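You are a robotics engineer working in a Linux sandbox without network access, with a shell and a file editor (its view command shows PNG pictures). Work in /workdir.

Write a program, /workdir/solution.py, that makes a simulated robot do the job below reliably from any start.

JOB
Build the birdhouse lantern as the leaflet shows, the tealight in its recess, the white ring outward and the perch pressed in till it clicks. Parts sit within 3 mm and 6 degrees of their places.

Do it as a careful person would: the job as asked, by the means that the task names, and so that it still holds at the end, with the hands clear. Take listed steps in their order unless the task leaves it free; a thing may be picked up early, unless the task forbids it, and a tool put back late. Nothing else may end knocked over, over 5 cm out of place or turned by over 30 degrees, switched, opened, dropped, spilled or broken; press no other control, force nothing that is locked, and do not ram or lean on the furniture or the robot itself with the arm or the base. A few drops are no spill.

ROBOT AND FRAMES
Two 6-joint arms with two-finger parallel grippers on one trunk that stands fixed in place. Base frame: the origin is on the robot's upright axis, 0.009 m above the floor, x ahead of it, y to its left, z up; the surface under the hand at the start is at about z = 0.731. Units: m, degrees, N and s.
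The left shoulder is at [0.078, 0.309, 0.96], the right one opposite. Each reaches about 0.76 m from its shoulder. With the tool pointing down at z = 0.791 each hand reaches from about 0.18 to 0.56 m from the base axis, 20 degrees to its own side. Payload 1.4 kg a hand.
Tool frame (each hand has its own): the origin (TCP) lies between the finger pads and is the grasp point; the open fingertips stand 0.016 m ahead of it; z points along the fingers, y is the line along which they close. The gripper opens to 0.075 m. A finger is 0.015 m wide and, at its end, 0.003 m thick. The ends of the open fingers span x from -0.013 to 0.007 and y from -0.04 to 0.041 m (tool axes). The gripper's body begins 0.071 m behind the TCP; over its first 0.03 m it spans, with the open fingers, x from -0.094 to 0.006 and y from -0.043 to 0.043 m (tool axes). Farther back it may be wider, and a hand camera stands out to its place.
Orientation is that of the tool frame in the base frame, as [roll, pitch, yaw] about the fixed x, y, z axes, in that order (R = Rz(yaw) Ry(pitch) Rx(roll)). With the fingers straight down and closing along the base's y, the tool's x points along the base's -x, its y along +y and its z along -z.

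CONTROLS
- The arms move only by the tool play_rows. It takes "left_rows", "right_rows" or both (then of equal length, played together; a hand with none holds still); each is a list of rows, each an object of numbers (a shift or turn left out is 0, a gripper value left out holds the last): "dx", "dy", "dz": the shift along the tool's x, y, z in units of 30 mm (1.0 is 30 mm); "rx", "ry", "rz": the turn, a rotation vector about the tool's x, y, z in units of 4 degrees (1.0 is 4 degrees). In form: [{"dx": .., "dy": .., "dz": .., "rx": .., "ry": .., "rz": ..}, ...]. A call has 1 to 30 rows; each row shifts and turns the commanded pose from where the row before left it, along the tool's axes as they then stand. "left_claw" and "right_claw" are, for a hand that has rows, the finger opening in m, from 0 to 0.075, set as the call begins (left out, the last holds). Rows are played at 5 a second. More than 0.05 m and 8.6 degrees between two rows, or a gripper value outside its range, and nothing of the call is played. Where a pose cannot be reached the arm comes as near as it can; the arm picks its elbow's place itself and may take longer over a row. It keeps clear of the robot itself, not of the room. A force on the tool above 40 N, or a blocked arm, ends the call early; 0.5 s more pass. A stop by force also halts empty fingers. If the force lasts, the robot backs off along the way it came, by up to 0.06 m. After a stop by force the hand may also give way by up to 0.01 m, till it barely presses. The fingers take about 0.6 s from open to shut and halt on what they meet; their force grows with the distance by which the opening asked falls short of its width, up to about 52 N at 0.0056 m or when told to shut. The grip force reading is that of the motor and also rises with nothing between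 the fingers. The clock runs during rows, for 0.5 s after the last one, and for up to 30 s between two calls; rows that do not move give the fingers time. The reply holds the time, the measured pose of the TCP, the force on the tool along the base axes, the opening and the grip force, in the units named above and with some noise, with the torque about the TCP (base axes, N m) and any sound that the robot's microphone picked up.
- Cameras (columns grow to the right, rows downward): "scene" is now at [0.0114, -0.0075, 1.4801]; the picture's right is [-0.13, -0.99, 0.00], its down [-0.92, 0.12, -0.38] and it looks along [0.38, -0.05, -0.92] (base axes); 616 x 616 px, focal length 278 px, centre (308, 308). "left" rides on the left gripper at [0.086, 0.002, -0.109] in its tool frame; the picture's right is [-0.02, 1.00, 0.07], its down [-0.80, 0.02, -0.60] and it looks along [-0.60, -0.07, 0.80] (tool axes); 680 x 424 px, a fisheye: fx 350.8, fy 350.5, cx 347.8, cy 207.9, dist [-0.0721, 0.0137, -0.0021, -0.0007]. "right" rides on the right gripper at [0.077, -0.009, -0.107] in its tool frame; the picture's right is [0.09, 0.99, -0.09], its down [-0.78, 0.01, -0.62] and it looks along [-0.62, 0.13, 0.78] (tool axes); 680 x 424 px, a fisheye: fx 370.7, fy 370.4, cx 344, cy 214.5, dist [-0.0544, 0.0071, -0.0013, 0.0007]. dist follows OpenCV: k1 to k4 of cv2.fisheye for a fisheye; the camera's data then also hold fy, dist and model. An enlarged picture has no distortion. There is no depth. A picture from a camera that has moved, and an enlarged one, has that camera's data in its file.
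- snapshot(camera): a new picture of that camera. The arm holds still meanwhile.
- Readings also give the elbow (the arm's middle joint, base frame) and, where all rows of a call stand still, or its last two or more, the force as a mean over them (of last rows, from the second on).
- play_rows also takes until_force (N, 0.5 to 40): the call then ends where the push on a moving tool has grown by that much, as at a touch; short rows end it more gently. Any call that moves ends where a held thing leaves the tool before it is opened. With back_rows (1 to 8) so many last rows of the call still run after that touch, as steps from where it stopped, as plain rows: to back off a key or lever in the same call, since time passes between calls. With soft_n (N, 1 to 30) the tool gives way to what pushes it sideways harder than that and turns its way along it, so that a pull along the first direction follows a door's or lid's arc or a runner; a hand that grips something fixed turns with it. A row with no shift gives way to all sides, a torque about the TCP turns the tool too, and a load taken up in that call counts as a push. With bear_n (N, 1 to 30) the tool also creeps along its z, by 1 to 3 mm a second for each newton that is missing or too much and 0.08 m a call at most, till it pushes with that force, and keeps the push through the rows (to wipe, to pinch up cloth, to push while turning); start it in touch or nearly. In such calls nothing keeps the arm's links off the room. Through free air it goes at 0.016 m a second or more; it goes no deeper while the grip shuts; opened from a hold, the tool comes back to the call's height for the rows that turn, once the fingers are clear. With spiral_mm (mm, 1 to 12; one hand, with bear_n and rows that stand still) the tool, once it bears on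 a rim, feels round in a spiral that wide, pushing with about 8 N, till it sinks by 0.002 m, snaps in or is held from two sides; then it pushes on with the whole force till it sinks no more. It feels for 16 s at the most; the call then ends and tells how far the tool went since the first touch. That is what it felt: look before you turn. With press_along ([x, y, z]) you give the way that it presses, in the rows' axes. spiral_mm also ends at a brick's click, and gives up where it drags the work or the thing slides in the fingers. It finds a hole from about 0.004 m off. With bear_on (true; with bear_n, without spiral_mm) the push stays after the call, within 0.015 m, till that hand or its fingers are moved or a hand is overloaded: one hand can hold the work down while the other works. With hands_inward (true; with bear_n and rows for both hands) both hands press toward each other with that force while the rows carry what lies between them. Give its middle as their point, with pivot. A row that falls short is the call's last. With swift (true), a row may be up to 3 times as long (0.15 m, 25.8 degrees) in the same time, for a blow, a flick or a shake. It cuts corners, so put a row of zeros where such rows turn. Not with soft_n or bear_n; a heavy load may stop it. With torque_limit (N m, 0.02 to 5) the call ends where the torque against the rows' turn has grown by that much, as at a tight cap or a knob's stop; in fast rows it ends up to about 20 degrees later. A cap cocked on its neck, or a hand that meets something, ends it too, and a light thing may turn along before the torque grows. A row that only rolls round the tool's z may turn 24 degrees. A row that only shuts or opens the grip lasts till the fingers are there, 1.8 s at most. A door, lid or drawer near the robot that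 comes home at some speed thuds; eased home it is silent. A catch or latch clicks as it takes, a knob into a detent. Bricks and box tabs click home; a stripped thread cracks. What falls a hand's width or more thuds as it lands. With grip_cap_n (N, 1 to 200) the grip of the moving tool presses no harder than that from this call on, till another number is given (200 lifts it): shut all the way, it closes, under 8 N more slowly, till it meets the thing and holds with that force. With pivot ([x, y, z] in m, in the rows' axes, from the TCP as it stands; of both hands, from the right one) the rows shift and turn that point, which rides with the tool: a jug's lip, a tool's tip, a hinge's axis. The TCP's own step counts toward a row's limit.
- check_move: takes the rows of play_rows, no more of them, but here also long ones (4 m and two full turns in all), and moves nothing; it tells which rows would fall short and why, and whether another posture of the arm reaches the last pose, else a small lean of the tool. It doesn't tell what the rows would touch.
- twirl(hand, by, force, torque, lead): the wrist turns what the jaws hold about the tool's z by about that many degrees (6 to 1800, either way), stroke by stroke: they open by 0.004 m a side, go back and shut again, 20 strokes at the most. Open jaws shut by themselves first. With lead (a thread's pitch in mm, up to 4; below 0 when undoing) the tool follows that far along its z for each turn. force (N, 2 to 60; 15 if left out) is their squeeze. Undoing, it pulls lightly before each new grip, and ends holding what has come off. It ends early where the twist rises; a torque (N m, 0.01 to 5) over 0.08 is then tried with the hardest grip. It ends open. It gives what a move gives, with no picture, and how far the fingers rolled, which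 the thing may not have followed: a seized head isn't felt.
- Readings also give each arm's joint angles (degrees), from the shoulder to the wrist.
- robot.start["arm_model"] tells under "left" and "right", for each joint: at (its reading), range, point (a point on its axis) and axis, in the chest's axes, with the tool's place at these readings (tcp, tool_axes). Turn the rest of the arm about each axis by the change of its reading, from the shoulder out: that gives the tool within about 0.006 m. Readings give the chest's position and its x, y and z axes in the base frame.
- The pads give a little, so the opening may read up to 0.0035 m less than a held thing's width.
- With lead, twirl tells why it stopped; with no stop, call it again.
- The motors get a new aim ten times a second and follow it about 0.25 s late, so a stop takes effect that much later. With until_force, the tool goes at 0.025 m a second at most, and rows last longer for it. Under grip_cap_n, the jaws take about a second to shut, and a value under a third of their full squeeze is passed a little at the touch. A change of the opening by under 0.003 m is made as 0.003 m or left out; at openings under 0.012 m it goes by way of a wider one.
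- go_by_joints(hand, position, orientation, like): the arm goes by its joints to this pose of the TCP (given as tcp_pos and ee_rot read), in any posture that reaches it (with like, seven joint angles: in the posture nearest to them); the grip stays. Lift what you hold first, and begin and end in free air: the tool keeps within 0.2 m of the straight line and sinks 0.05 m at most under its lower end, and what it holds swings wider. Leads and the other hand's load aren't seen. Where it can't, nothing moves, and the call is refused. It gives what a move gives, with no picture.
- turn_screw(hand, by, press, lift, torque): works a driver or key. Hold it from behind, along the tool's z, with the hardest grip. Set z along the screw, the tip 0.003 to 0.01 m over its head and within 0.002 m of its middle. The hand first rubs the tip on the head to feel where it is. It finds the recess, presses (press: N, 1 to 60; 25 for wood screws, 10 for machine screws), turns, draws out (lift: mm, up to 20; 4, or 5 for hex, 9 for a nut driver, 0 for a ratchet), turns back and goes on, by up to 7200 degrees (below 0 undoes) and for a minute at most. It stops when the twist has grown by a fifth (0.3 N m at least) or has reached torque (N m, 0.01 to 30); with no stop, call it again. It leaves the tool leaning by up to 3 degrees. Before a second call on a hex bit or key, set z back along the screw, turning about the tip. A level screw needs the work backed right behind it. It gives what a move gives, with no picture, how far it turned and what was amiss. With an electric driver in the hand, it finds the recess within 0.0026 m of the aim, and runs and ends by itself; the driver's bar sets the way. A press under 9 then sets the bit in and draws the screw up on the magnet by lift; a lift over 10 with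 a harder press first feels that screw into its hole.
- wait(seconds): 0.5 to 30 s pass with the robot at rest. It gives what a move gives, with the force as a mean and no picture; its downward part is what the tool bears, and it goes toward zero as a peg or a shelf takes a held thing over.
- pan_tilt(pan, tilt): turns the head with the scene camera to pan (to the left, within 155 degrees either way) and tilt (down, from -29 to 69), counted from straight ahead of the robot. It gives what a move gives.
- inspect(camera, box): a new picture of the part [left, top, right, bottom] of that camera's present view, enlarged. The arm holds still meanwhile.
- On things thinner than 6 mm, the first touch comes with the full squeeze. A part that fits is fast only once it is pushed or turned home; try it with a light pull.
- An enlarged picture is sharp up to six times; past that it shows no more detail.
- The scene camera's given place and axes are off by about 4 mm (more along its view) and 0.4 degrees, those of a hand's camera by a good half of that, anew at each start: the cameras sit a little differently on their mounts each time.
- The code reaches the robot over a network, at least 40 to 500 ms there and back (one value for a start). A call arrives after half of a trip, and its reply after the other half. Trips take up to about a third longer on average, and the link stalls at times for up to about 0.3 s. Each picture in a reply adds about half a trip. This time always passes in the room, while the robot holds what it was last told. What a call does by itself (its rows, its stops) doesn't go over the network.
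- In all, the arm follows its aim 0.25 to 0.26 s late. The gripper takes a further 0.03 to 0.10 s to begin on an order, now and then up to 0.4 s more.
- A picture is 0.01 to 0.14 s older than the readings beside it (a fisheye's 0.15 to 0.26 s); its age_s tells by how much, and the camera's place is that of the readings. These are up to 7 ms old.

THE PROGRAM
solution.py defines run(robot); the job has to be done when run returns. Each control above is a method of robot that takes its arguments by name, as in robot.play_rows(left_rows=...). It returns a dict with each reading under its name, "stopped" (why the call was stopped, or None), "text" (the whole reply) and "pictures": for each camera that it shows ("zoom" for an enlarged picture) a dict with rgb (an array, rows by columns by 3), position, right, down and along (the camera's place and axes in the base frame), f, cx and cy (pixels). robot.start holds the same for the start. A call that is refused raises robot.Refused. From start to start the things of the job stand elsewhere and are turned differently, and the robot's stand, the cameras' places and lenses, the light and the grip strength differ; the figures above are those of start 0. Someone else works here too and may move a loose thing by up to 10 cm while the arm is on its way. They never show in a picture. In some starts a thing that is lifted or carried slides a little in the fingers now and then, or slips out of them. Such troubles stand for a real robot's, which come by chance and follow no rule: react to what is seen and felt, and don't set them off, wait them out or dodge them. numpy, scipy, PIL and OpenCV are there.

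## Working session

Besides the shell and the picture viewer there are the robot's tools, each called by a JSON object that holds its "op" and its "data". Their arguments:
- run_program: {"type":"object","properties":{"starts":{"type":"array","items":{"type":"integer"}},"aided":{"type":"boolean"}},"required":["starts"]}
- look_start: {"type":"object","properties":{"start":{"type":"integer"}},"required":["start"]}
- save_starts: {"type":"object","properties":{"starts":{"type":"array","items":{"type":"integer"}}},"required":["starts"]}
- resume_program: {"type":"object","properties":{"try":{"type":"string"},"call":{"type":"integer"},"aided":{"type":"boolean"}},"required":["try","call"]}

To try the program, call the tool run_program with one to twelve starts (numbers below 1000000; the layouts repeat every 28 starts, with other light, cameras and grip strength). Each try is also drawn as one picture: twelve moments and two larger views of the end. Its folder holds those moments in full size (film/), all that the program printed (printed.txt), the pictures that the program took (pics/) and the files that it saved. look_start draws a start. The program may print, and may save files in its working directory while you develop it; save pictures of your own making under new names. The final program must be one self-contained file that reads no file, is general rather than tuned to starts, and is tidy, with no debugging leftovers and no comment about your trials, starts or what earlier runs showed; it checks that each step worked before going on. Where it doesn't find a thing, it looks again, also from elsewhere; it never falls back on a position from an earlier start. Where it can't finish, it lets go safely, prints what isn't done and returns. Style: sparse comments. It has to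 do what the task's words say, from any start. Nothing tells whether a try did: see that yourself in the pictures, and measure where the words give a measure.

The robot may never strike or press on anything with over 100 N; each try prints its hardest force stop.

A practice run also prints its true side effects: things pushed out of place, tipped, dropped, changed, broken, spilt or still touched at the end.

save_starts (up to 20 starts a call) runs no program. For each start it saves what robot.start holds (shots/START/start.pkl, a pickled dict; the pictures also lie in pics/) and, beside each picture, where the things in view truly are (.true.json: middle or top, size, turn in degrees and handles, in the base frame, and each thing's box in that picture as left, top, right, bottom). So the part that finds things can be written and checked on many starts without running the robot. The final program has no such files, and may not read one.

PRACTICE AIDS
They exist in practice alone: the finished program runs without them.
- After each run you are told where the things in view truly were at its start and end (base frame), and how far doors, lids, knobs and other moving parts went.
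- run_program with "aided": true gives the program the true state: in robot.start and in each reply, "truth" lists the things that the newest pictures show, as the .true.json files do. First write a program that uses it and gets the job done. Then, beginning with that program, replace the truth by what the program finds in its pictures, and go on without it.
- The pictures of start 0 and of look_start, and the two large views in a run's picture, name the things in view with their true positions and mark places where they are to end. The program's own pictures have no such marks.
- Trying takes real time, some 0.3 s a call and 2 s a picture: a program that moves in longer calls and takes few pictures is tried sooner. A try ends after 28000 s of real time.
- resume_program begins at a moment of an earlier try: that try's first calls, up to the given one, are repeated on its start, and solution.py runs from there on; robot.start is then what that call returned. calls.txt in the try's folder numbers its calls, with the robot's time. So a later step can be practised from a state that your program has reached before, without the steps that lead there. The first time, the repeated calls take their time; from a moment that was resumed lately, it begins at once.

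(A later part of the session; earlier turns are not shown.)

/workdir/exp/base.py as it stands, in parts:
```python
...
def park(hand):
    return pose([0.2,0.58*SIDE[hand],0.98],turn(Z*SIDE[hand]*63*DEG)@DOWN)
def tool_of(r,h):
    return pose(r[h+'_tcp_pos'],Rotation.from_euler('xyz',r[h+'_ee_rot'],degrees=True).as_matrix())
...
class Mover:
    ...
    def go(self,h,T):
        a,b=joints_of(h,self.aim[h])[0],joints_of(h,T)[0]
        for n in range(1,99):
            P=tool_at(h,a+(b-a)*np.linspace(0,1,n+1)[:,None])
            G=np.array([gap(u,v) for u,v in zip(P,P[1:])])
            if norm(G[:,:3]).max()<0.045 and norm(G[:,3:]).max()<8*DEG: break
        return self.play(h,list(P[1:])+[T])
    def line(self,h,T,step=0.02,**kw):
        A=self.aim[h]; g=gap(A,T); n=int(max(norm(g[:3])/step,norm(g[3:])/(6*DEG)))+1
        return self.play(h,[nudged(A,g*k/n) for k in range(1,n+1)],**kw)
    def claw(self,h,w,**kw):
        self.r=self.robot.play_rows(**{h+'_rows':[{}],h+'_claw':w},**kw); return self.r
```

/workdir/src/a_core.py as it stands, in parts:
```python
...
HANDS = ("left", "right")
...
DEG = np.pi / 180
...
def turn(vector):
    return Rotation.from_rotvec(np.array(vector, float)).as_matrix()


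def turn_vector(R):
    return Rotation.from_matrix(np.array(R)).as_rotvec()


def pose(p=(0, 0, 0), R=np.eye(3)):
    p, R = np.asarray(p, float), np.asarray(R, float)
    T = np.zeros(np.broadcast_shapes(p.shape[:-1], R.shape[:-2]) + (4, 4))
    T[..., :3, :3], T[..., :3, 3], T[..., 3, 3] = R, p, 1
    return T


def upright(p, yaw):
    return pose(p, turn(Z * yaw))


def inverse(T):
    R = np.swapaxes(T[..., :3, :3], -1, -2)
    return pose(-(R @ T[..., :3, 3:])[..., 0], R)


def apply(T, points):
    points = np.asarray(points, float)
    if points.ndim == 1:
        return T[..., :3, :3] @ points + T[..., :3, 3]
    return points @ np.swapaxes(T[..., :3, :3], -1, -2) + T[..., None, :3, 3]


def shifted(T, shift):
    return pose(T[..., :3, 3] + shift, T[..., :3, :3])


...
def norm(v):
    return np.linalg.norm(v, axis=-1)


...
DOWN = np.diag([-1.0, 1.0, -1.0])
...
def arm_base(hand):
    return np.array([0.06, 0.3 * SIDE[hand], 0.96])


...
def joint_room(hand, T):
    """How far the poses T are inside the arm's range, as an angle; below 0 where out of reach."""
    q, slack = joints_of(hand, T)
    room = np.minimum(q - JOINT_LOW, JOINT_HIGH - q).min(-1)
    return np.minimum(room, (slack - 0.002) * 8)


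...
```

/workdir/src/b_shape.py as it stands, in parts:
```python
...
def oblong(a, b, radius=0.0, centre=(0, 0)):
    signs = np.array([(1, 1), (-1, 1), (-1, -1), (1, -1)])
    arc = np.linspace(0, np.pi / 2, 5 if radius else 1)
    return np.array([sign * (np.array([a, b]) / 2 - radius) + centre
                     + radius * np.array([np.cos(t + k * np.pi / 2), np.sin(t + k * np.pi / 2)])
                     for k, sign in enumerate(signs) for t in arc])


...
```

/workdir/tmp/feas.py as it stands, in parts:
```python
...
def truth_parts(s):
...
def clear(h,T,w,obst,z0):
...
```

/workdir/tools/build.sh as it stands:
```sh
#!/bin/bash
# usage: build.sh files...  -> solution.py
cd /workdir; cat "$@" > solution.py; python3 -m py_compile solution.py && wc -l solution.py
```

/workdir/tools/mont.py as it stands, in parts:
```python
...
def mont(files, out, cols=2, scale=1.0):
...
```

View /workdir/start0/pics/000_scene.png

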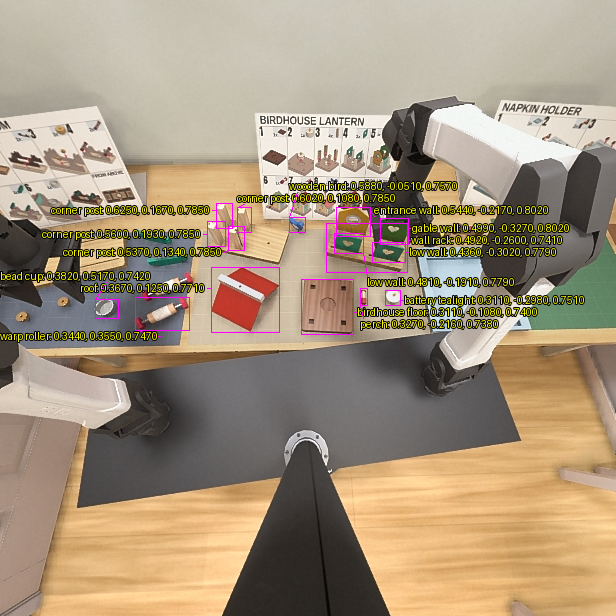

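```bash
cd /workdir && cat exp/close.py exp/calib.py tmp/shapefit.py tmp/err.py tmp/cal.py; ls runs/010_start0 runs/010_start0/film; cat shots/0/pics/000_scene.true.json | head -50
```

```text
def look_pose(h,mount,c,az,el,dist,rng):
    best=None
    d=np.array([np.cos(az)*np.cos(el),np.sin(az)*np.cos(el),np.sin(el)])
    eye=c+d*dist
    for k in range(1500):
        ray=unit([rng.uniform(-0.45,0.45),rng.uniform(-0.32,-0.18),1])
        R=turn(d*rng.uniform(-np.pi,np.pi))@Rotation.align_vectors([-d],[ray])[0].as_matrix()
        T=pose(eye,R)@inverse(mount)
        pts=apply(T,np.array([[0,.04,.016],[0,-.04,.016],[-.094,.05,-.07],[-.094,-.05,-.07],[.1,0,-.1]]))
        if pts[:,2].min()<0.875 and not (pts[:,2].min()>0.785 and pts[:,0].max()<0.39 and pts[:,1].max()<0.0): continue
        s=min(joint_room(h,T),0.3)
        if s>0.05 and (best is None or s>best[0]): best=(s,T)
def run(robot):
    m=Mover(robot); rng=np.random.default_rng(0)
    data={'start':dict(robot.start),'grip':[],'close':[]}
    things=robot.start['truth']
    mount={h:inverse(tool_of(robot.start,h))@View(robot.start['pictures'][h]).T for h in HANDS}
    for h in HANDS: m.go(h,park(h))
    sc=View(robot.snapshot(camera='scene')['pictures']['scene'])
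    h='right'
    for name,ax in (('x',X),('-x',-X),('y',Y),('-y',-Y),('xy',unit([1,1,0])),('x-y',unit([1,-1,0])),('z',-Z),('xz',unit([1,0,-1]))):
        best=None
        for k in range(4000):
            p=rng.uniform([0.2,-0.3,1.02],[0.5,0.1,1.25]); d=unit(p-sc.T[:3,3])
            R=turn(d*rng.uniform(-np.pi,np.pi))@Rotation.align_vectors([d],[ax])[0].as_matrix()
            T=pose(p+R@[0.01,0,0.08],R); s=joint_room(h,T)
            if norm(p-sc.T[:3,3])>0.42 and (best is None or s>best[0]): best=(s,T,p)
        print(name,best[0])
        if best[0]<0.03: continue
        m.go(h,best[1])
        for w in (0.075,0.0) if name in('x','-x','z') else (0.075,):
            r=m.claw(h,w)
            data['grip'].append((name,w,r,robot.inspect(camera='scene',box=box_of(sc,best[2]+cube*0.1))['pictures']['zoom']))
        m.claw(h,0.075)
    m.go(h,park(h))
    def cen(n): return np.array([t['centre'] for t in things if t['name']==n][-1 if n!='corner post' else 2])
    for name,h,rad in (('perch','right',.03),('battery tealight','right',.03),('wooden bird','right',.035),('birdhouse floor','right',.07),('entrance wall','right',.06),('low wall','right',.06),('corner post','left',.06),('roof','left',.08),('wooden bird','left',.04)):
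        c=cen(name); n=0
        if name=='corner post': m.go('right',park('right'))
        for el,az in ((30,180),(35,270),(35,90),(55,225),(55,135),(80,180)):
            T=look_pose(h,mount[h],c,az*DEG,el*DEG,0.2 if rad<0.065 else 0.25,rng)
            if T is None: T=look_pose(h,mount[h],c,az*DEG,el*DEG,0.28,rng)
            if T is None: continue
            up=shifted(T,Z*max(0,0.92-T[2,3]))
            m.go(h,up); m.go(h,T)
            r=robot.wait(seconds=0.5)
            p=robot.snapshot(camera=h)['pictures'][h]
            z=robot.inspect(camera=h,box=box_of(View(p),c+cube*rad))['pictures']['zoom']
            data['close'].append((name,h,r,p,z)); n+=1
            m.go(h,up)
        print(name,n)
    pickle.dump(data,open('data.pkl','wb'))
def run(robot):
    N=14
    m=Mover(robot)
    data={'start':{k:v for k,v in robot.start.items()},'zoom':{},'hand':[], 'mosaic':[]}
    things=robot.start['truth']
    for h in HANDS: m.go(h,park(h))
    r=robot.snapshot(camera='scene'); sc=View(r['pictures']['scene']); data['scene']=r['pictures']['scene']; data['truth']=r.get('truth')
    def cen(names): return np.mean([t['centre'] for t in things if t['name'] in names],0)
    for key,names,half in (('floor',['birdhouse floor'],[.11,.11,.01]),('posts',['corner post'],[.08,.08,.05]),('walls',['low wall','gable wall','entrance wall'],[.11,.13,.06]),('roof',['roof'],[.11,.11,.04]),('bird',['wooden bird'],[.03]*3),('perch',['perch'],[.03]*3),('light',['battery tealight'],[.03]*3)):
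        data['zoom'][key]=robot.inspect(camera='scene',box=box_of(sc,cen(names)+cube*half))['pictures']['zoom']
    c=cen(['birdhouse floor'])
    rng=np.random.default_rng(1)
    for h in HANDS:
        n=0
        while n<N:
            radial=np.arctan2(*(c-arm_base(h))[1::-1])
            R=turn(Z*radial)@turn([rng.uniform(-40,40)*DEG,rng.uniform(-45,15)*DEG,0])@turn(Z*rng.uniform(-110,110)*DEG)@DOWN
            T=pose(c-R@np.array([0.0,0,rng.uniform(0.14,0.25)]),R)
            if joint_room(h,T)<5*DEG or T[2,3]<0.92: continue
            r=m.go(h,T)
            n+=1
            p=robot.snapshot(camera=h)['pictures'][h]
            data['hand'].append((h,r,p))
        m.go(h,park(h))
    pickle.dump(data,open('data.pkl','wb'))
exec(open('/workdir/tools/dev.py').read())
LENGTHWAYS=np.array([Y,Z,X])
def locate_view(v,parts,rng_deg=7):
    ts=[Track(v,p,[o for o in parts if o is not p]) for p in parts]
    P=np.concatenate([t.part.place(t.edges[:,0]) for t in ts]); Hh=np.concatenate([t.edges[:,1]@t.part.T[:3,:3].T for t in ts])
    if len(P)<20: return 0
    k=np.random.default_rng(0).permutation(len(P))[:250]; P,Hh=P[k],Hh[k]
    sh=370/v.f[0] if v.f[0]>500 else 1
    sh=min(1,sh*(1 if rng_deg>2 else 2.5))
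    small=cv2.resize(v.colours,None,fx=sh,fy=sh,interpolation=cv2.INTER_AREA)
    F=cv2.resize(edge_field(small,2),tuple(v.size))
    C=v.T@pose(R=turn(grid(span(rng_deg,rng_deg/18),span(rng_deg,rng_deg/18),span(rng_deg/2,rng_deg/2))*DEG))
    sc=match(v,F,P,Hh,inverse(C)); v.T=C[sc.argmax()]
    for sp in ((8,5,3),(2,1.5,.8)):
        ts=[Track(v,p,[o for o in parts if o is not p]) for p in parts]
        x,_=fit(ts,lambda x:[seen_from(nudged(v.T,x),p.T,p.scale) for p in parts],[.01]*3+[.05]*3,sp); v.T=nudged(v.T,x)
    return np.average([t.support for t in ts],weights=[len(t.edges)+1e-9 for t in ts])
def shapefit(make,par,free,T,s,views,iters=(4,3,2,1.5,1,1),minsup=0.3):
    part=Part('p',make(**par),T,s)
    for sp in iters:
        part.shape=base=make(**par); dE=[]
        for k in free:
            for eps in (0.01,-0.01,0.002):
                e=make(**{**par,k:par[k]+eps}).edges
                if e.shape==base.edges.shape and abs(e[:,0]-base.edges[:,0]).max()<2e-4: break
            else: print('bad',k); e=base.edges
            dE.append((e[:,0]-base.edges[:,0])/eps)
        n=len(free); H=np.diag(np.r_[[1/3.**2]*n,np.tile([1/.01**2]*3+[1/.03**2]*3,len(views))]); g=np.zeros(len(H)); sups=[]
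        key={e.tobytes():i for i,e in enumerate(base.edges)}
        for j,v in enumerate(views):
            t=Track(v,part)
            if len(t.edges)<10: sups.append(0); continue
            M=seen_from(v.T,T,s); t.search(M,int(2.5*sp)+2); t.equations(M,sp); sups.append(t.support)
            idx=[key[e.tobytes()] for e in t.edges]
            J=np.zeros((len(idx),len(H)))
            f=lambda M,P:((v.pixels(apply(M,P))-t.uv)*t.normal).sum(1)
            for k in range(n): J[:,k]=f(M,t.edges[:,0]+dE[k][idx]*0.01)/0.01
            for k in range(6): J[:,n+6*j+k]=f(seen_from(nudged(v.T,np.eye(6)[k]*1e-5),T,s),t.edges[:,0])/1e-5
            w=t.match*t.length*(1 if sp>1.6 or t.support>minsup else 0); H+=J.T@(J*w[:,None]); g+=J.T@(w*t.miss)
        x=np.linalg.solve(H,g)
        for k,name in enumerate(free): par[name]+=x[k]
        for j,v in enumerate(views): v.T=nudged(v.T,x[n+6*j:n+6*j+6])
    sd=np.sqrt(np.diag(np.linalg.inv(H)))
    print({k:(round(float(par[k]),2),round(float(sd[i]),2)) for i,k in enumerate(free)},np.round(sups,2))
    part.shape=make(**par); return part,sups
def perch(tip=7,td=5.5,col=3,cd=16,sd=8,k0=24,k1=40,kd=16):
    return Shape([Prism(ring(td,sides=12),0,tip,None,LENGTHWAYS),Prism(ring(cd,sides=6),-col,0,None,LENGTHWAYS),Prism(ring(sd,sides=12),-k0,-col,None,LENGTHWAYS),Prism(ring(kd,sides=6),tip-47,-k0,None,LENGTHWAYS)])
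def light(d=38,h=20): return Shape([Prism(ring(d),0,h)])
def post(w=20,g=5.6,gd=5,h=80):
    a,b,c=w/2,g/2,w/2-gd
    return Shape([Prism([(-a,-a),(a,-a),(a,-b),(c,-b),(c,b),(a,b),(a,a),(b,a),(b,c),(-b,c),(-b,a),(-a,a)],0,h)])
def roof(w=76,L=126,sl=35,t=4,bw=16,top=75,bl=126,b0=52,hd=7):
    c,s_=np.cos(sl*DEG),np.sin(sl*DEG); wi=w-t*s_
    return Shape([Prism([(-w,t*c),(-wi,0),(0,wi*s_/c),(wi,0),(w,t*c),(0,wi*s_/c+t/c)],-L/2,L/2,None,SIDEWAYS),Prism(oblong(bw,bl),b0,top)],[Prism(ring(hd,sides=12),top-9,top)])
def floor(L=150,W=134,H=16,r=8,hx=50.3,hy=42.3,hs=13.2,hd=12,rd=40,rh=4):
    return Shape([Prism(oblong(L,W,r),0,H)],[Prism(oblong(hs,hs,centre=(a*hx,b*hy)),H-hd,H) for a in(1,-1) for b in (1,-1)]+[Prism(ring(rd),H-rh,H)])
if __name__=='__main__':
    d=pickle.load(open('runs/010_start0/data.pkl','rb')); e=pickle.load(open('runs/008_start0/data.pkl','rb'))
    s=0.160/0.150; ims=[]
    jobs={'perch':(perch,'tip td col cd sd k0 kd',upright([0.327,-0.216,0.7384],-10*DEG)@pose([0.0176,0,0]),[0,1,2,3,4,6],'perch'),
      'light':(light,'h',upright([0.311,-0.298,0.731],0),[6,7,8,9,10],'light'),
      'post':(post,'g gd h',upright([0.537,0.134,0.748],(69-90)*DEG),[30,31,32,33,34],'posts'),
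      'roof':(roof,'L sl t bw top bl b0 hd',upright([0.367,0.125,0.731],-35*DEG),[35,36,37,38,39],'roof'),
      'floor':(floor,'W H r hx hy hs hd rd rh',upright([0.311,-0.108,0.731],170*DEG),[15,16,17,18],'floor')}
    import inspect
    for name in sys.argv[1:]:
        make,free,T,idx,z=jobs[name]
        par={k:float(p.default) for k,p in inspect.signature(make).parameters.items()}
        vs=[View(d['close'][i][4]) for i in idx]+[View(e['zoom'][z])]
        for v in vs: locate_view(v,[Part('p',make(**par),T,s)],7 if v is not vs[-1] else 1.2)
        part,sups=shapefit(make,par,free.split(),T,s,vs)
        for k in np.argsort(sups)[::-1][:3]: ims.append(overlay(vs[k],[part],crop=True,size=380))
    v=View(e['zoom']['bird']); ims.append(rectify(v,upright([0.588,-0.051,0.731],-135*DEG)@pose([0,-0.0065,0],turn(X*90*DEG)),(-35,30),(-5,60),6,s,5))
    mont(ims,'tmp/a.png',4)
exec(open('/workdir/tools/dev.py').read())
def basis(h,M,C,sag=True):
    P,A=joint_axes(h,M); c=C[:3,3]
    J=np.c_[np.cross(A,c-P),A].T
    pts=arm_points(h,joints_of(h,M)[0])
    cm=[(pts[0]+pts[1])/2,(pts[1]+pts[2])/2,(pts[2]+pts[3])/2,apply(M,[-0.03,0,-0.11])]; ms=[1.4,1.0,0.8,0.7]
    first=[0,0,1,2,3,3]
    tau=np.array([sum(m*np.cross(p-P[j],-9.81*Z)@A[j] for m,p in list(zip(ms,cm))[first[j]:]) for j in range(6)])
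    mount=np.kron(np.eye(2),M[:3,:3])
    return np.hstack([J,J*tau,mount]),tau
for run in sys.argv[1:]:
  out=[o for o in pickle.load(open(f'tmp/cal_{run}.pkl','rb')) if o[5]>0.85]
  for name,sg,fs in (('offsets',1e-6,1e-3),('sag',0.02,1e-3)):
    sig=np.r_[np.tile(np.r_[[2*DEG]*6,[sg]*6,[0.002]*3,[0.25*DEG]*3],2),[fs]*3,0.5*DEG,0.004]
    rows=[];ys=[];Ws=[]
    c0=np.mean([o[3][:3,3] for o in out],0)*[1,1,0]+[0,0,0.74]
    for h,M,T0,T1,cov,sup,r in out:
        B=np.zeros((6,41)); k=HANDS.index(h)*18; B[:,k:k+18]=basis(h,M,T0)[0]
        B[:3,36:39]=np.eye(3); B[:,39]=np.r_[np.cross(Z,T0[:3,3]-c0),Z]; B[:3,40]=T0[:3,3]-c0
        rows.append(B);ys.append(gap(T0,T1));Ws.append(np.linalg.inv(cov*0.3+np.diag([0.0005**2]*3+[(0.15*DEG)**2]*3)))
    w=np.ones(len(out))
    for it in range(5):
        H=np.diag(sig**-2.)+sum(k*B.T@W@B for k,B,W in zip(w,rows,Ws)); x=np.linalg.solve(H,sum(k*B.T@W@y for k,B,W,y in zip(w,rows,Ws,ys)))
        chi=np.array([(y-B@x)@W@(y-B@x) for B,W,y in zip(rows,Ws,ys)]); w=1/(1+chi/20)
    print(run,name,'median chi',np.median(chi))
    for k in (0,18): print('  off',(x[k:k+6]/DEG).round(2),'sag d/Nm',(x[k+6:k+12]/DEG).round(2),'mount',mm(x[k+12:k+18]))
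  if len(sys.argv)==2:
    for o,B,y,c in zip(out,rows,ys,chi): print(o[0],mm(y-B@x),round(c,1),basis(*o[:3])[1].round(2))
exec(open('/workdir/tools/dev.py').read())
def solve(run,show=False):
    d=pickle.load(open(f'runs/{run}/data.pkl','rb'))
    tr=[t for t in d['start']['truth'] if t['name']=='birdhouse floor'][0]
    s=(tr['size'][0]/0.150+tr['size'][1]/0.134)/2
    fl=Part('floor',SHAPES['floor'],upright([*tr['centre'][:2],tr['foot_top_z'][0]],tr['yaw']*DEG),s)
    out=[];ims=[]
    for h,r,p in d['hand']:
        v=View(p); T0=v.T.copy()
        t=Track(v,fl)
        if len(t.edges)<100: continue
        g=grid(span(9,0.6),span(9,0.6),span(6,2))*DEG
        C=v.T@pose(R=turn(g))
        sc=match(v,edge_field(v.colours,2.5),t.edges[:,0],t.edges[:,1],seen_from(C,fl.T,s))
        v.T=C[sc.argmax()]
        for k in range(2):
            t=Track(v,fl)
            x,cov=fit([t],lambda x:[seen_from(nudged(v.T,x),fl.T,s)],[.02]*3+[.1]*3,(6,3,1.5,0.8) if k==0 else (1.5,0.8))
            v.T=nudged(v.T,x)
        M=tool_of(r,h); Tt=v.T@inverse(T0)@M
        G=gap(M,Tt)
        if show: print(h,np.round(joints_of(h,M)[0]/DEG),'tool-frame',mm(np.r_[G[:3]@M[:3,:3],G[3:]@M[:3,:3]]),'%.2f %.2f'%(sc.max(),t.support),'%.2f'%(np.sqrt(np.diag(cov))[:3].max()*1000))
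        out.append((h,M,T0,v.T,cov,t.support,r)); ims.append(overlay(v,[fl],crop=True,size=400))
    if show: mont(ims[::2][:12],'tmp/a.png',4)
    return out
if __name__=='__main__':
    for run in sys.argv[1:]:
        pickle.dump(solve(run,len(sys.argv)==2),open(f'tmp/cal_{run}.pkl','wb'))
runs/010_start0:
calls.txt
data.pkl
film
film.png
pics
printed.txt
solution.py

runs/010_start0/film:
00_0s.png
01_21s.png
02_52s.png
03_71s.png
04_95s.png
05_129s.png
06_155s.png
07_199s.png
08_238s.png
09_287s.png
10_361s.png
11_408s.png
{"time_s": 0.0, "things": [{"name": "birdhouse floor", "centre": [0.311, -0.108, 0.74], "size": [0.16, 0.143, 0.017], "yaw": 170.0, "tilt": 0, "foot_top_z": [0.731, 0.748], "box": [301, 279, 353, 334]}, {"name": "corner post", "centre": [0.56, 0.193, 0.785], "size": [0.021, 0.021, 0.097], "yaw": 153.0, "tilt": 0, "foot_top_z": [0.736, 0.833], "box": [207, 221, 225, 246]}, {"name": "corner post", "centre": [0.625, 0.167, 0.785], "size": [0.021, 0.021, 0.097], "yaw": 159.0, "tilt": 0, "foot_top_z": [0.736, 0.833], "box": [216, 203, 232, 228]}, {"name": "corner post", "centre": [0.537, 0.134, 0.785], "size": [0.021, 0.021, 0.097], "yaw": 69.0, "tilt": 0, "foot_top_z": [0.736, 0.833], "box": [228, 226, 244, 250]}, {"name": "corner post", "centre": [0.602, 0.108, 0.785], "size": [0.021, 0.021, 0.097], "yaw": 162.0, "tilt": 0, "foot_top_z": [0.736, 0.833], "box": [237, 207, 251, 232]}, {"name": "entrance wall", "centre": [0.544, -0.217, 0.802], "size": [0.094, 0.132, 0.004], "yaw": -112.0, "tilt": 93, "foot_top_z": [0.736, 0.868], "box": [336, 207, 370, 236]}, {"name": "low wall", "centre": [0.481, -0.191, 0.779], "size": [0.077, 0.085, 0.004], "yaw": 68.0, "tilt": 89, "foot_top_z": [0.736, 0.822], "box": [334, 233, 363, 253]}, {"name": "low wall", "centre":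 [0.436, -0.302, 0.779], "size": [0.077, 0.085, 0.004], "yaw": 68.0, "tilt": 89, "foot_top_z": [0.736, 0.822], "box": [372, 242, 405, 262]}, {"name": "gable wall", "centre": [0.499, -0.327, 0.802], "size": [0.094, 0.132, 0.004], "yaw": -112.0, "tilt": 93, "foot_top_z": [0.736, 0.868], "box": [380, 218, 408, 244]}, {"name": "roof", "centre": [0.367, 0.125, 0.771], "size": [0.162, 0.134, 0.08], "yaw": -35.0, "tilt": 0, "foot_top_z": [0.731, 0.811], "box": [211, 267, 279, 332]}, {"name": "wooden bird", "centre": [0.588, -0.051, 0.757], "size": [0.054, 0.014, 0.052], "yaw": -135.0, "tilt": 0, "foot_top_z": [0.731, 0.783], "box": [289, 217, 305, 232]}, {"name": "battery tealight", "centre": [0.311, -0.298, 0.751], "size": [0.04, 0.04, 0.039], "yaw": 70.0, "tilt": 0, "foot_top_z": [0.731, 0.77], "box": [385, 290, 400, 305]}, {"name": "perch", "centre": [0.327, -0.216, 0.738], "size": [0.017, 0.015, 0.05], "yaw": -100.0, "tilt": 90, "foot_top_z": [0.731, 0.746], "box": [360, 288, 367, 305]}, {"name": "wall rack", "centre": [0.492, -0.26, 0.741], "size": [0.234, 0.117, 0.02], "yaw": -112.0, "tilt": 0, "foot_top_z": [0.731, 0.751], "box": [326, 223, 407, 272]}, {"name": "warp roller", "centre": [0.344, 0.355, 0.747], "size": [0.033, 0.137, 0.033], "yaw": 22.0, "tilt": 0, "foot_top_z": [0.731, 0.764], "box": [135, 297, 189, 330]}, {"name": "bead cup", "centre": [0.382, 0.517, 0.742], "size": [0.05, 0.05, 0.021], "yaw": -46.0, "tilt": 0, "foot_top_z": [0.731, 0.752], "box": [95, 299, 118, 318]}]}
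```

```bash
cd /workdir && cat tools/mont.py && cat > tmp/t.py <<'E'
exec(open('/workdir/tools/dev.py').read())
d=pickle.load(open('runs/010_start0/data.pkl','rb'))
print([(i,c[0]) for i,c in enumerate(d['close'])])
ims=[d['close'][i][4]['rgb'][:,:,::-1] for i in (30,33,34)]+[d['close'][33][3]['rgb'][:,:,::-1]]
mont(ims,'tmp/a.png',2)
print(d['close'][0][2].keys()); print(d['close'][0][2]['text'])
E
python3 tmp/t.py
```

```text
import sys, cv2, numpy as np
def mont(files, out, cols=2, scale=1.0):
    ims=[cv2.imread(f) if isinstance(f,str) else f for f in files]
    ims=[cv2.resize(i,None,fx=scale,fy=scale,interpolation=cv2.INTER_AREA if scale<1 else cv2.INTER_CUBIC) for i in ims]
    h=max(i.shape[0] for i in ims); w=max(i.shape[1] for i in ims)
    rows=(len(ims)+cols-1)//cols
    M=np.zeros((rows*h,cols*w,3),np.uint8)
    for k,i in enumerate(ims):
        M[(k//cols)*h:(k//cols)*h+i.shape[0],(k%cols)*w:(k%cols)*w+i.shape[1]]=i
    cv2.imwrite(out,M)
if __name__=="__main__":
    mont(sys.argv[4:],sys.argv[1],int(sys.argv[2]),float(sys.argv[3]))
[(0, 'perch'), (1, 'perch'), (2, 'perch'), (3, 'perch'), (4, 'perch'), (5, 'battery tealight'), (6, 'battery tealight'), (7, 'battery tealight'), (8, 'battery tealight'), (9, 'battery tealight'), (10, 'battery tealight'), (11, 'wooden bird'), (12, 'wooden bird'), (13, 'wooden bird'), (14, 'birdhouse floor'), (15, 'birdhouse floor'), (16, 'birdhouse floor'), (17, 'birdhouse floor'), (18, 'birdhouse floor'), (19, 'entrance wall'), (20, 'entrance wall'), (21, 'entrance wall'), (22, 'entrance wall'), (23, 'entrance wall'), (24, 'low wall'), (25, 'low wall'), (26, 'low wall'), (27, 'low wall'), (28, 'low wall'), (29, 'low wall'), (30, 'corner post'), (31, 'corner post'), (32, 'corner post'), (33, 'corner post'), (34, 'corner post'),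 (35, 'roof'), (36, 'roof'), (37, 'roof'), (38, 'roof'), (39, 'roof'), (40, 'wooden bird'), (41, 'wooden bird'), (42, 'wooden bird')]
dict_keys(['stopped', 'text', 'time', 'left_tcp_pos', 'left_ee_rot', 'left_wrist_force', 'left_mean force', 'left_wrist_torque', 'left_grip_width', 'left_grasp_force', 'left_joint angles', 'left_elbow', 'right_tcp_pos', 'right_ee_rot', 'right_wrist_force', 'right_mean force', 'right_wrist_torque', 'right_grip_width', 'right_grasp_force', 'right_joint angles', 'right_elbow', 'chest position', 'chest axes', 'head pan, tilt', 'truth', 'pictures'])
time: 64.7
left_tcp_pos: [0.199, 0.5792, 0.9798]
left_ee_rot: [179.7, -0.2, -117.2]
left_wrist_force: [-1.9, -3.3, -1.2]
left_mean force: [-1.7, -3.05, -1.28]
left_wrist_torque: [-0.06, 0.02, -0.01]
left_grip_width: 0.075
left_grasp_force: 0.1
left_joint angles: [-63.3, 18.7, 0.0, 82.8, 78.7, 90.3, -0.5]
left_elbow: [0.1071, 0.393, 1.21]
right_tcp_pos: [0.2848, -0.2374, 0.8572]
right_ee_rot: [-128.7, 34.9, -155.1]
right_wrist_force: [-0.4, 0.0, 1.5]
right_mean force: [-0.43, -0.92, 1.31]
right_wrist_torque: [0.06, 0.07, 0.02]
right_grip_width: 0.075
right_grasp_force: 0.1
right_joint angles: [48.8, 6.3, 0.0, 143.2, 29.3, 149.1, 40.4]
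right_elbow: [0.0921, -0.263, 1.222]
chest position: [0.0, 0.0001, 0.96]
chest axes: [[1.0, 0.0, 0.0], [0.0, 1.0, 0.0], [0.0, 0.0, 1.0]]
head pan, tilt: [-7.4, 67.6]
```

View /workdir/tmp/a.png

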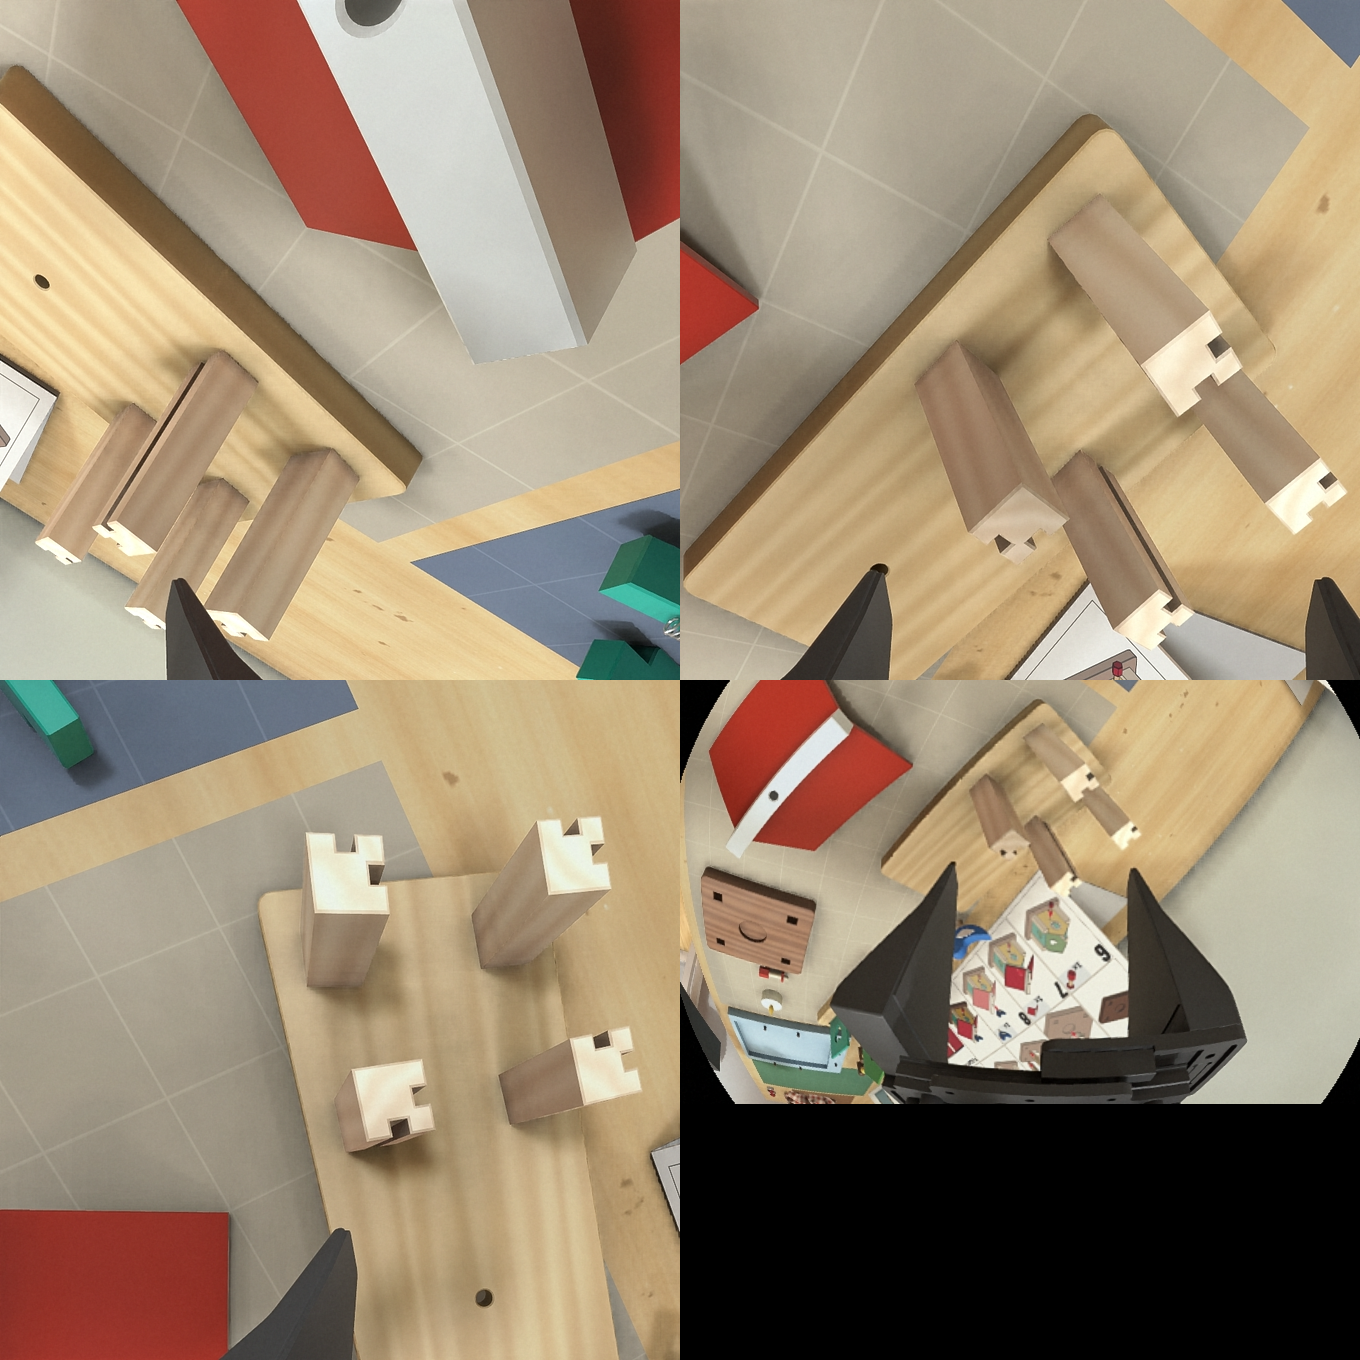

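```bash
cd /workdir && cat > exp/push.py <<'E'
def run(robot):
    m=Mover(robot)
    for h in HANDS: m.go(h,park(h)); m.claw(h,0.0)
    def push(h,a,b,z):
        a=np.array([*a,z]); b=np.array([*b,z])
        radial=np.arctan2(*(a-arm_base(h))[1::-1])
        R=turn(Z*radial)@turn(Y*-20*DEG)@DOWN
        print(joint_room(h,pose(a,R)),joint_room(h,pose(b,R)))
        m.go(h,pose(a+Z*0.2,R)); m.line(h,pose(a,R),0.02)
        r=m.line(h,pose(b,R),0.005); print(r[h+'_tcp_pos'],r[h+'_wrist_force'],r['stopped'])
        m.line(h,pose(b+Z*0.2,R),0.02)
    push('right',(0.31,-0.2),(0.31,-0.10),0.757)
    push('right',(0.36,-0.33),(0.47,-0.37),0.757)
    m.go('right',park('right'))
    push('left',(0.62,0.25),(0.58,0.15),0.757)
    m.go('left',park('left'))
E
tools/build.sh src/a_core.py exp/base.py exp/push.py
```

```text
254 solution.py
```

{"op": "run_program", "data": {"starts": [0], "aided": true}}

```text
start 0: the program ran to its end; ended at 54 s after 18 calls; force stops 0; side effects: none; picture: runs/011_start0/film.png
truly, at the start (base frame, m): birdhouse floor middle [0.311, -0.108, 0.74], turned 170.0 degrees; corner post middle [0.56, 0.193, 0.785], turned 153.0 degrees; corner post middle [0.625, 0.167, 0.785], turned 159.0 degrees; corner post middle [0.537, 0.134, 0.785], turned 69.0 degrees; corner post middle [0.602, 0.108, 0.785], turned 162.0 degrees; entrance wall middle [0.544, -0.217, 0.802], turned -112.0 degrees; low wall middle [0.481, -0.191, 0.779], turned 68.0 degrees; low wall middle [0.436, -0.302, 0.779], turned 68.0 degrees; gable wall middle [0.499, -0.327, 0.802], turned -112.0 degrees; roof middle [0.367, 0.125, 0.771], turned -35.0 degrees; wooden bird middle [0.588, -0.051, 0.757], turned -135.0 degrees; battery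 tealight middle [0.311, -0.298, 0.751], turned 70.0 degrees; perch middle [0.327, -0.216, 0.738], turned -100.0 degrees; wall rack middle [0.492, -0.26, 0.741], turned -112.0 degrees; warp roller middle [0.344, 0.355, 0.747], turned 22.0 degrees; bead cup middle [0.382, 0.517, 0.742], turned -46.0 degrees
truly, at the end (base frame, m): birdhouse floor middle [0.311, -0.034, 0.74], turned 177.0 degrees; corner post middle [0.541, 0.144, 0.785], turned 158.0 degrees; corner post middle [0.606, 0.117, 0.785], turned 158.0 degrees; corner post middle [0.517, 0.085, 0.785], turned 68.0 degrees; corner post middle [0.582, 0.059, 0.785], turned 161.0 degrees; entrance wall middle [0.556, -0.206, 0.802], turned -83.0 degrees; low wall middle [0.495, -0.213, 0.779], turned 97.0 degrees; low wall middle [0.511, -0.332, 0.779], turned 97.0 degrees; gable wall middle [0.571, -0.324, 0.802], turned -83.0 degrees; roof middle [0.367, 0.127, 0.771], turned -34.0 degrees; wooden bird middle [0.588, -0.051, 0.757], turned -135.0 degrees; battery tealight middle [0.311, -0.298, 0.751], turned 70.0 degrees; perch middle [0.327, -0.216, 0.738], turned -100.0 degrees; napkin holder middle [0.315, -0.53, 0.745], turned -96.0 degrees; bead cup middle [0.382, 0.517, 0.742], turned -46.0 degrees; thumb nut middle [0.417, 0.64, 0.739], turned -66.0 degrees
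0.5170347855250865 0.744697958039938
MOVE right None [-0.4 -8.6 -1.6] [-2.2 -0.4 -0.1]
[0.3096, -0.1086, 0.7554] [-0.8, -5.5, 3.6] None
0.6544860796604302 1.2003428820842317
[0.4703, -0.3659, 0.758] [-6.5, 1.6, 5.2] None
0.09140847334316506 0.25320292397789634
MOVE left None [-36.5   4.2 -18.2] [-0.3  0.2  0.2]
MOVE left None [4.5 5.4 0.7] [ 1.2 -1.  -0.1]
[0.5845, 0.1554, 0.7577] [5.1, 2.5, 1.0] None
MOVE left None [  0.8   0.6 -46.5] [ 0.4 -0.7 -0.3]
```

```bash
cd /workdir
cat > tmp/skew.py <<'E'
exec(open('/workdir/tmp/feas.py').read().split("if __name__")[0])
for st in range(28):
    P,s,z0=truth_parts(st); out=[]
    gone=[]
    for key in ('low wall 0','low wall 1','entrance wall','gable wall'):
        low=key.startswith('low')
        pts=[(x,0,74) for x in(-28,0,28)]+[(x,0,50) for x in (-30,30)] if low else [(0,0,114),(-20,0,102),(20,0,102),(-36,0,90),(36,0,90),(-38,0,60),(38,0,60)]
        obst=[p for k,p in P.items() if k!=key and not k.startswith('post ') and k!='tealight' and (low or not k.startswith('low'))]
        res=[]
        for axis in (X,Z):
            found=None
            for sk in range(0,61,3):
                for sg in (1,-1):
                    G=np.array([pose(np.array(p)*s/1000,turn(axis*sg*sk*DEG)@turn(Z*a*DEG)@DOWN@turn(Y*ph*DEG)) for a in (0,180) for p in pts for ph in range(-90,91,10)])
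                    for h in HANDS:
                        A=P[key].T@G
                        k=np.minimum(joint_room(h,A),joint_room(h,shifted(A,Z*0.025)))>2*DEG
                        if k.any(): k[k]=clear(h,A[k],0.02,obst,z0)>0
                        if k.any(): found=f'{h[0]}{sk}'
                if found: break
            res.append(found)
            if found and found[1:]=='0': break
        c=P[key].T[:3,3]; n=P[key].T[:3,1]
        out.append('%s %s'%(key[0],'ok' if len(res)==1 else f'tilt {res[0]} yaw {res[1]} (r=%.2f d=%.2f)'%min((norm((c-arm_base(h))[:2]),abs((c-arm_base(h))@n)) for h in HANDS)))
    print(st,'s=%.2f'%s,' | '.join(out),flush=True)
E
python3 tmp/skew.py
```

```text
0 s=1.07 l ok | l ok | e ok | g ok
1 s=1.07 l ok | l ok | e ok | g ok
2 s=0.96 l ok | l ok | e tilt r15 yaw r15 (r=0.58 d=0.58) | g tilt r15 yaw r18 (r=0.58 d=0.58)
3 s=1.01 l ok | l ok | e tilt l3 yaw l6 (r=0.53 d=0.53) | g ok
4 s=0.94 l ok | l ok | e ok | g ok
5 s=1.02 l ok | l ok | e ok | g tilt r6 yaw r6 (r=0.56 d=0.55)
6 s=0.98 l ok | l ok | e ok | g ok
7 s=0.95 l ok | l ok | e ok | g ok
8 s=0.99 l ok | l ok | e ok | g ok
9 s=1.01 l ok | l ok | e ok | g ok
10 s=0.95 l tilt r6 yaw r3 (r=0.60 d=0.55) | l tilt r6 yaw r6 (r=0.56 d=0.55) | e tilt r24 yaw r15 (r=0.62 d=0.61) | g tilt r24 yaw r18 (r=0.65 d=0.61)
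11 s=0.96 l ok | l ok | e ok | g ok
12 s=0.96 l ok | l ok | e ok | g tilt r9 yaw r15 (r=0.55 d=0.54)
13 s=1.04 l ok | l tilt r3 yaw r3 (r=0.54 d=0.53) | e tilt r21 yaw r15 (r=0.61 d=0.60) | g ok
14 s=0.98 l ok | l ok | e ok | g ok
15 s=1.06 l tilt l24 yaw l21 (r=0.64 d=0.61) | l ok | e ok | g tilt l42 yaw l33 (r=0.71 d=0.68)
16 s=0.95 l ok | l ok | e ok | g tilt r3 yaw r3 (r=0.57 d=0.55)
17 s=1.00 l ok | l ok | e ok | g ok
18 s=1.04 l tilt r15 yaw r18 (r=0.70 d=0.70) | l tilt None yaw None (r=0.72 d=0.70) | e tilt l30 yaw l18 (r=0.65 d=0.63) | g ok
19 s=0.99 l ok | l ok | e ok | g ok
20 s=1.04 l ok | l ok | e ok | g ok
21 s=0.96 l ok | l ok | e ok | g ok
22 s=0.93 l ok | l ok | e tilt l6 yaw l6 (r=0.59 d=0.58) | g tilt r15 yaw r18 (r=0.58 d=0.58)
23 s=0.99 l ok | l ok | e ok | g ok
24 s=0.97 l ok | l ok | e ok | g ok
25 s=1.08 l ok | l ok | e ok | g ok
26 s=0.99 l ok | l ok | e ok | g ok
27 s=1.04 l ok | l ok | e ok | g ok
```

```bash
cd /workdir && cat > tmp/maps.py <<'E'
exec(open('/workdir/tmp/feas.py').read().split("if __name__")[0])
ims=[]
for st in map(int,sys.argv[1:]):
    P,s,z0=truth_parts(st); im=np.full((330,420,3),255,np.uint8); k=380
    px=lambda p:np.stack([210-p[...,1]*k,345-p[...,0]*k],-1).astype(np.int32)
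    for h in HANDS:
        for r in (0.52,0.75): cv2.circle(im,tuple(map(int,px(arm_base(h)))),int(r*k),(200,200,200),1)
    for t in json.load(open(f'shots/{st}/pics/000_scene.true.json'))['things']:
        if t['name'] in ('leaflet','warp roller','napkin holder','bead cup'):
            c=apply(upright(t['centre'],t['yaw']*DEG),np.c_[oblong(*t['size'][:2]),np.zeros(4)]); cv2.polylines(im,[px(c)],True,(150,150,150),1)
    col={'floor':(40,70,140),'roof':(0,0,255),'bird':(255,0,0),'perch':(255,0,255),'tealight':(0,200,200),'entrance wall':(0,160,255),'gable wall':(0,140,0)}
    for n,p in P.items(): cv2.polylines(im,[cv2.convexHull(px(p.corners))],True,col.get(n,(0,0,0)),1+(n in col))
    cv2.putText(im,str(st),(5,20),0,0.7,(0,0,0),2); cv2.rectangle(im,(0,0),(419,329),(0,0,0),1); ims.append(im)
mont(ims,'tmp/a.png',4)
E
python3 tmp/maps.py 2 3 4 5 10 12 13 15 16 18 22 20 6 11 21 24
```

```text
(no output)
```

View /workdir/tmp/a.png

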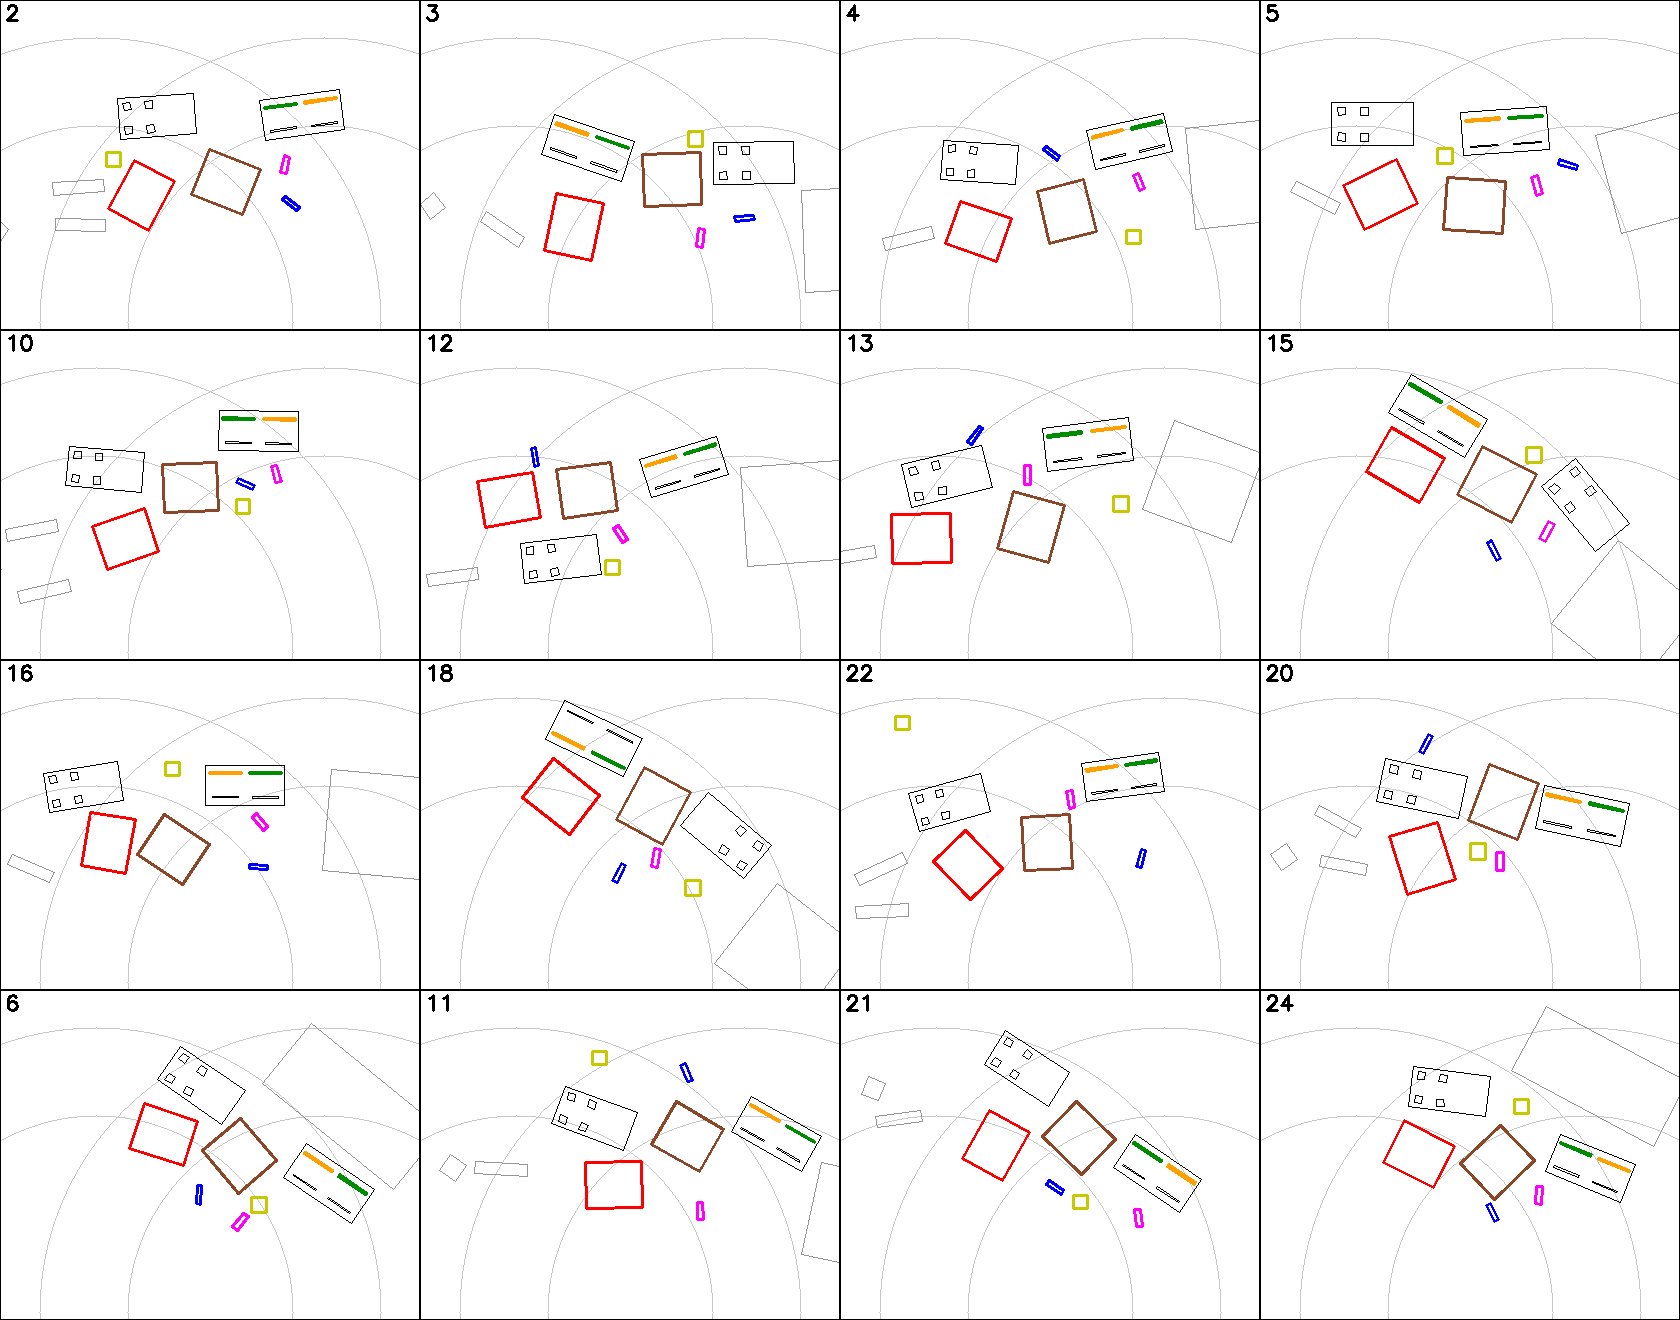

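```bash
cd /workdir && cat > exp/fine.py <<'E'
def run(robot):
    m=Mover(robot); h='right'; log=[]
    rng=np.random.default_rng(0)
    def raw(T,n=1,still=0):
        D=inverse(m.aim[h])@T; m.aim[h]=T
        row=dict(zip(('dx','dy','dz','rx','ry','rz'),map(float,np.r_[D[:3,3]/0.03,turn_vector(D[:3,:3])/(4*DEG)]/n)))
        return robot.play_rows(right_rows=[row]*n+[{}]*still)
    for T0 in (pose([0.38,-0.05,0.92],turn(Z*0.3)@DOWN),pose([0.45,-0.05,0.92],turn(Z*1.2)@turn(Y*-0.6)@DOWN)):
        m.go(h,T0); T0=m.aim[h]
        for k in range(5): r=robot.wait(seconds=0.5); log.append(('wait',T0,m.aim[h],tool_of(r,h),r['time']))
        for ax in (X,Y,Z):
            for d in (1,2,3,4,5,4,3,2,1,0):
                r=raw(shifted(T0,ax*d*0.0004)); log.append(('step',T0,m.aim[h],tool_of(r,h),r['time']))
        for k in range(8):
            r=raw(shifted(T0,rng.uniform(-0.006,0.006,3))); log.append(('jump',T0,m.aim[h],tool_of(r,h),r['time']))
            r=raw(m.aim[h]); log.append(('hold',T0,m.aim[h],tool_of(r,h),r['time']))
            r=robot.wait(seconds=2); log.append(('wait',T0,m.aim[h],tool_of(r,h),r['time']))
    pickle.dump(log,open('log.pkl','wb'))
E
tools/build.sh src/a_core.py exp/base.py exp/fine.py
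```

```text
256 solution.py
```

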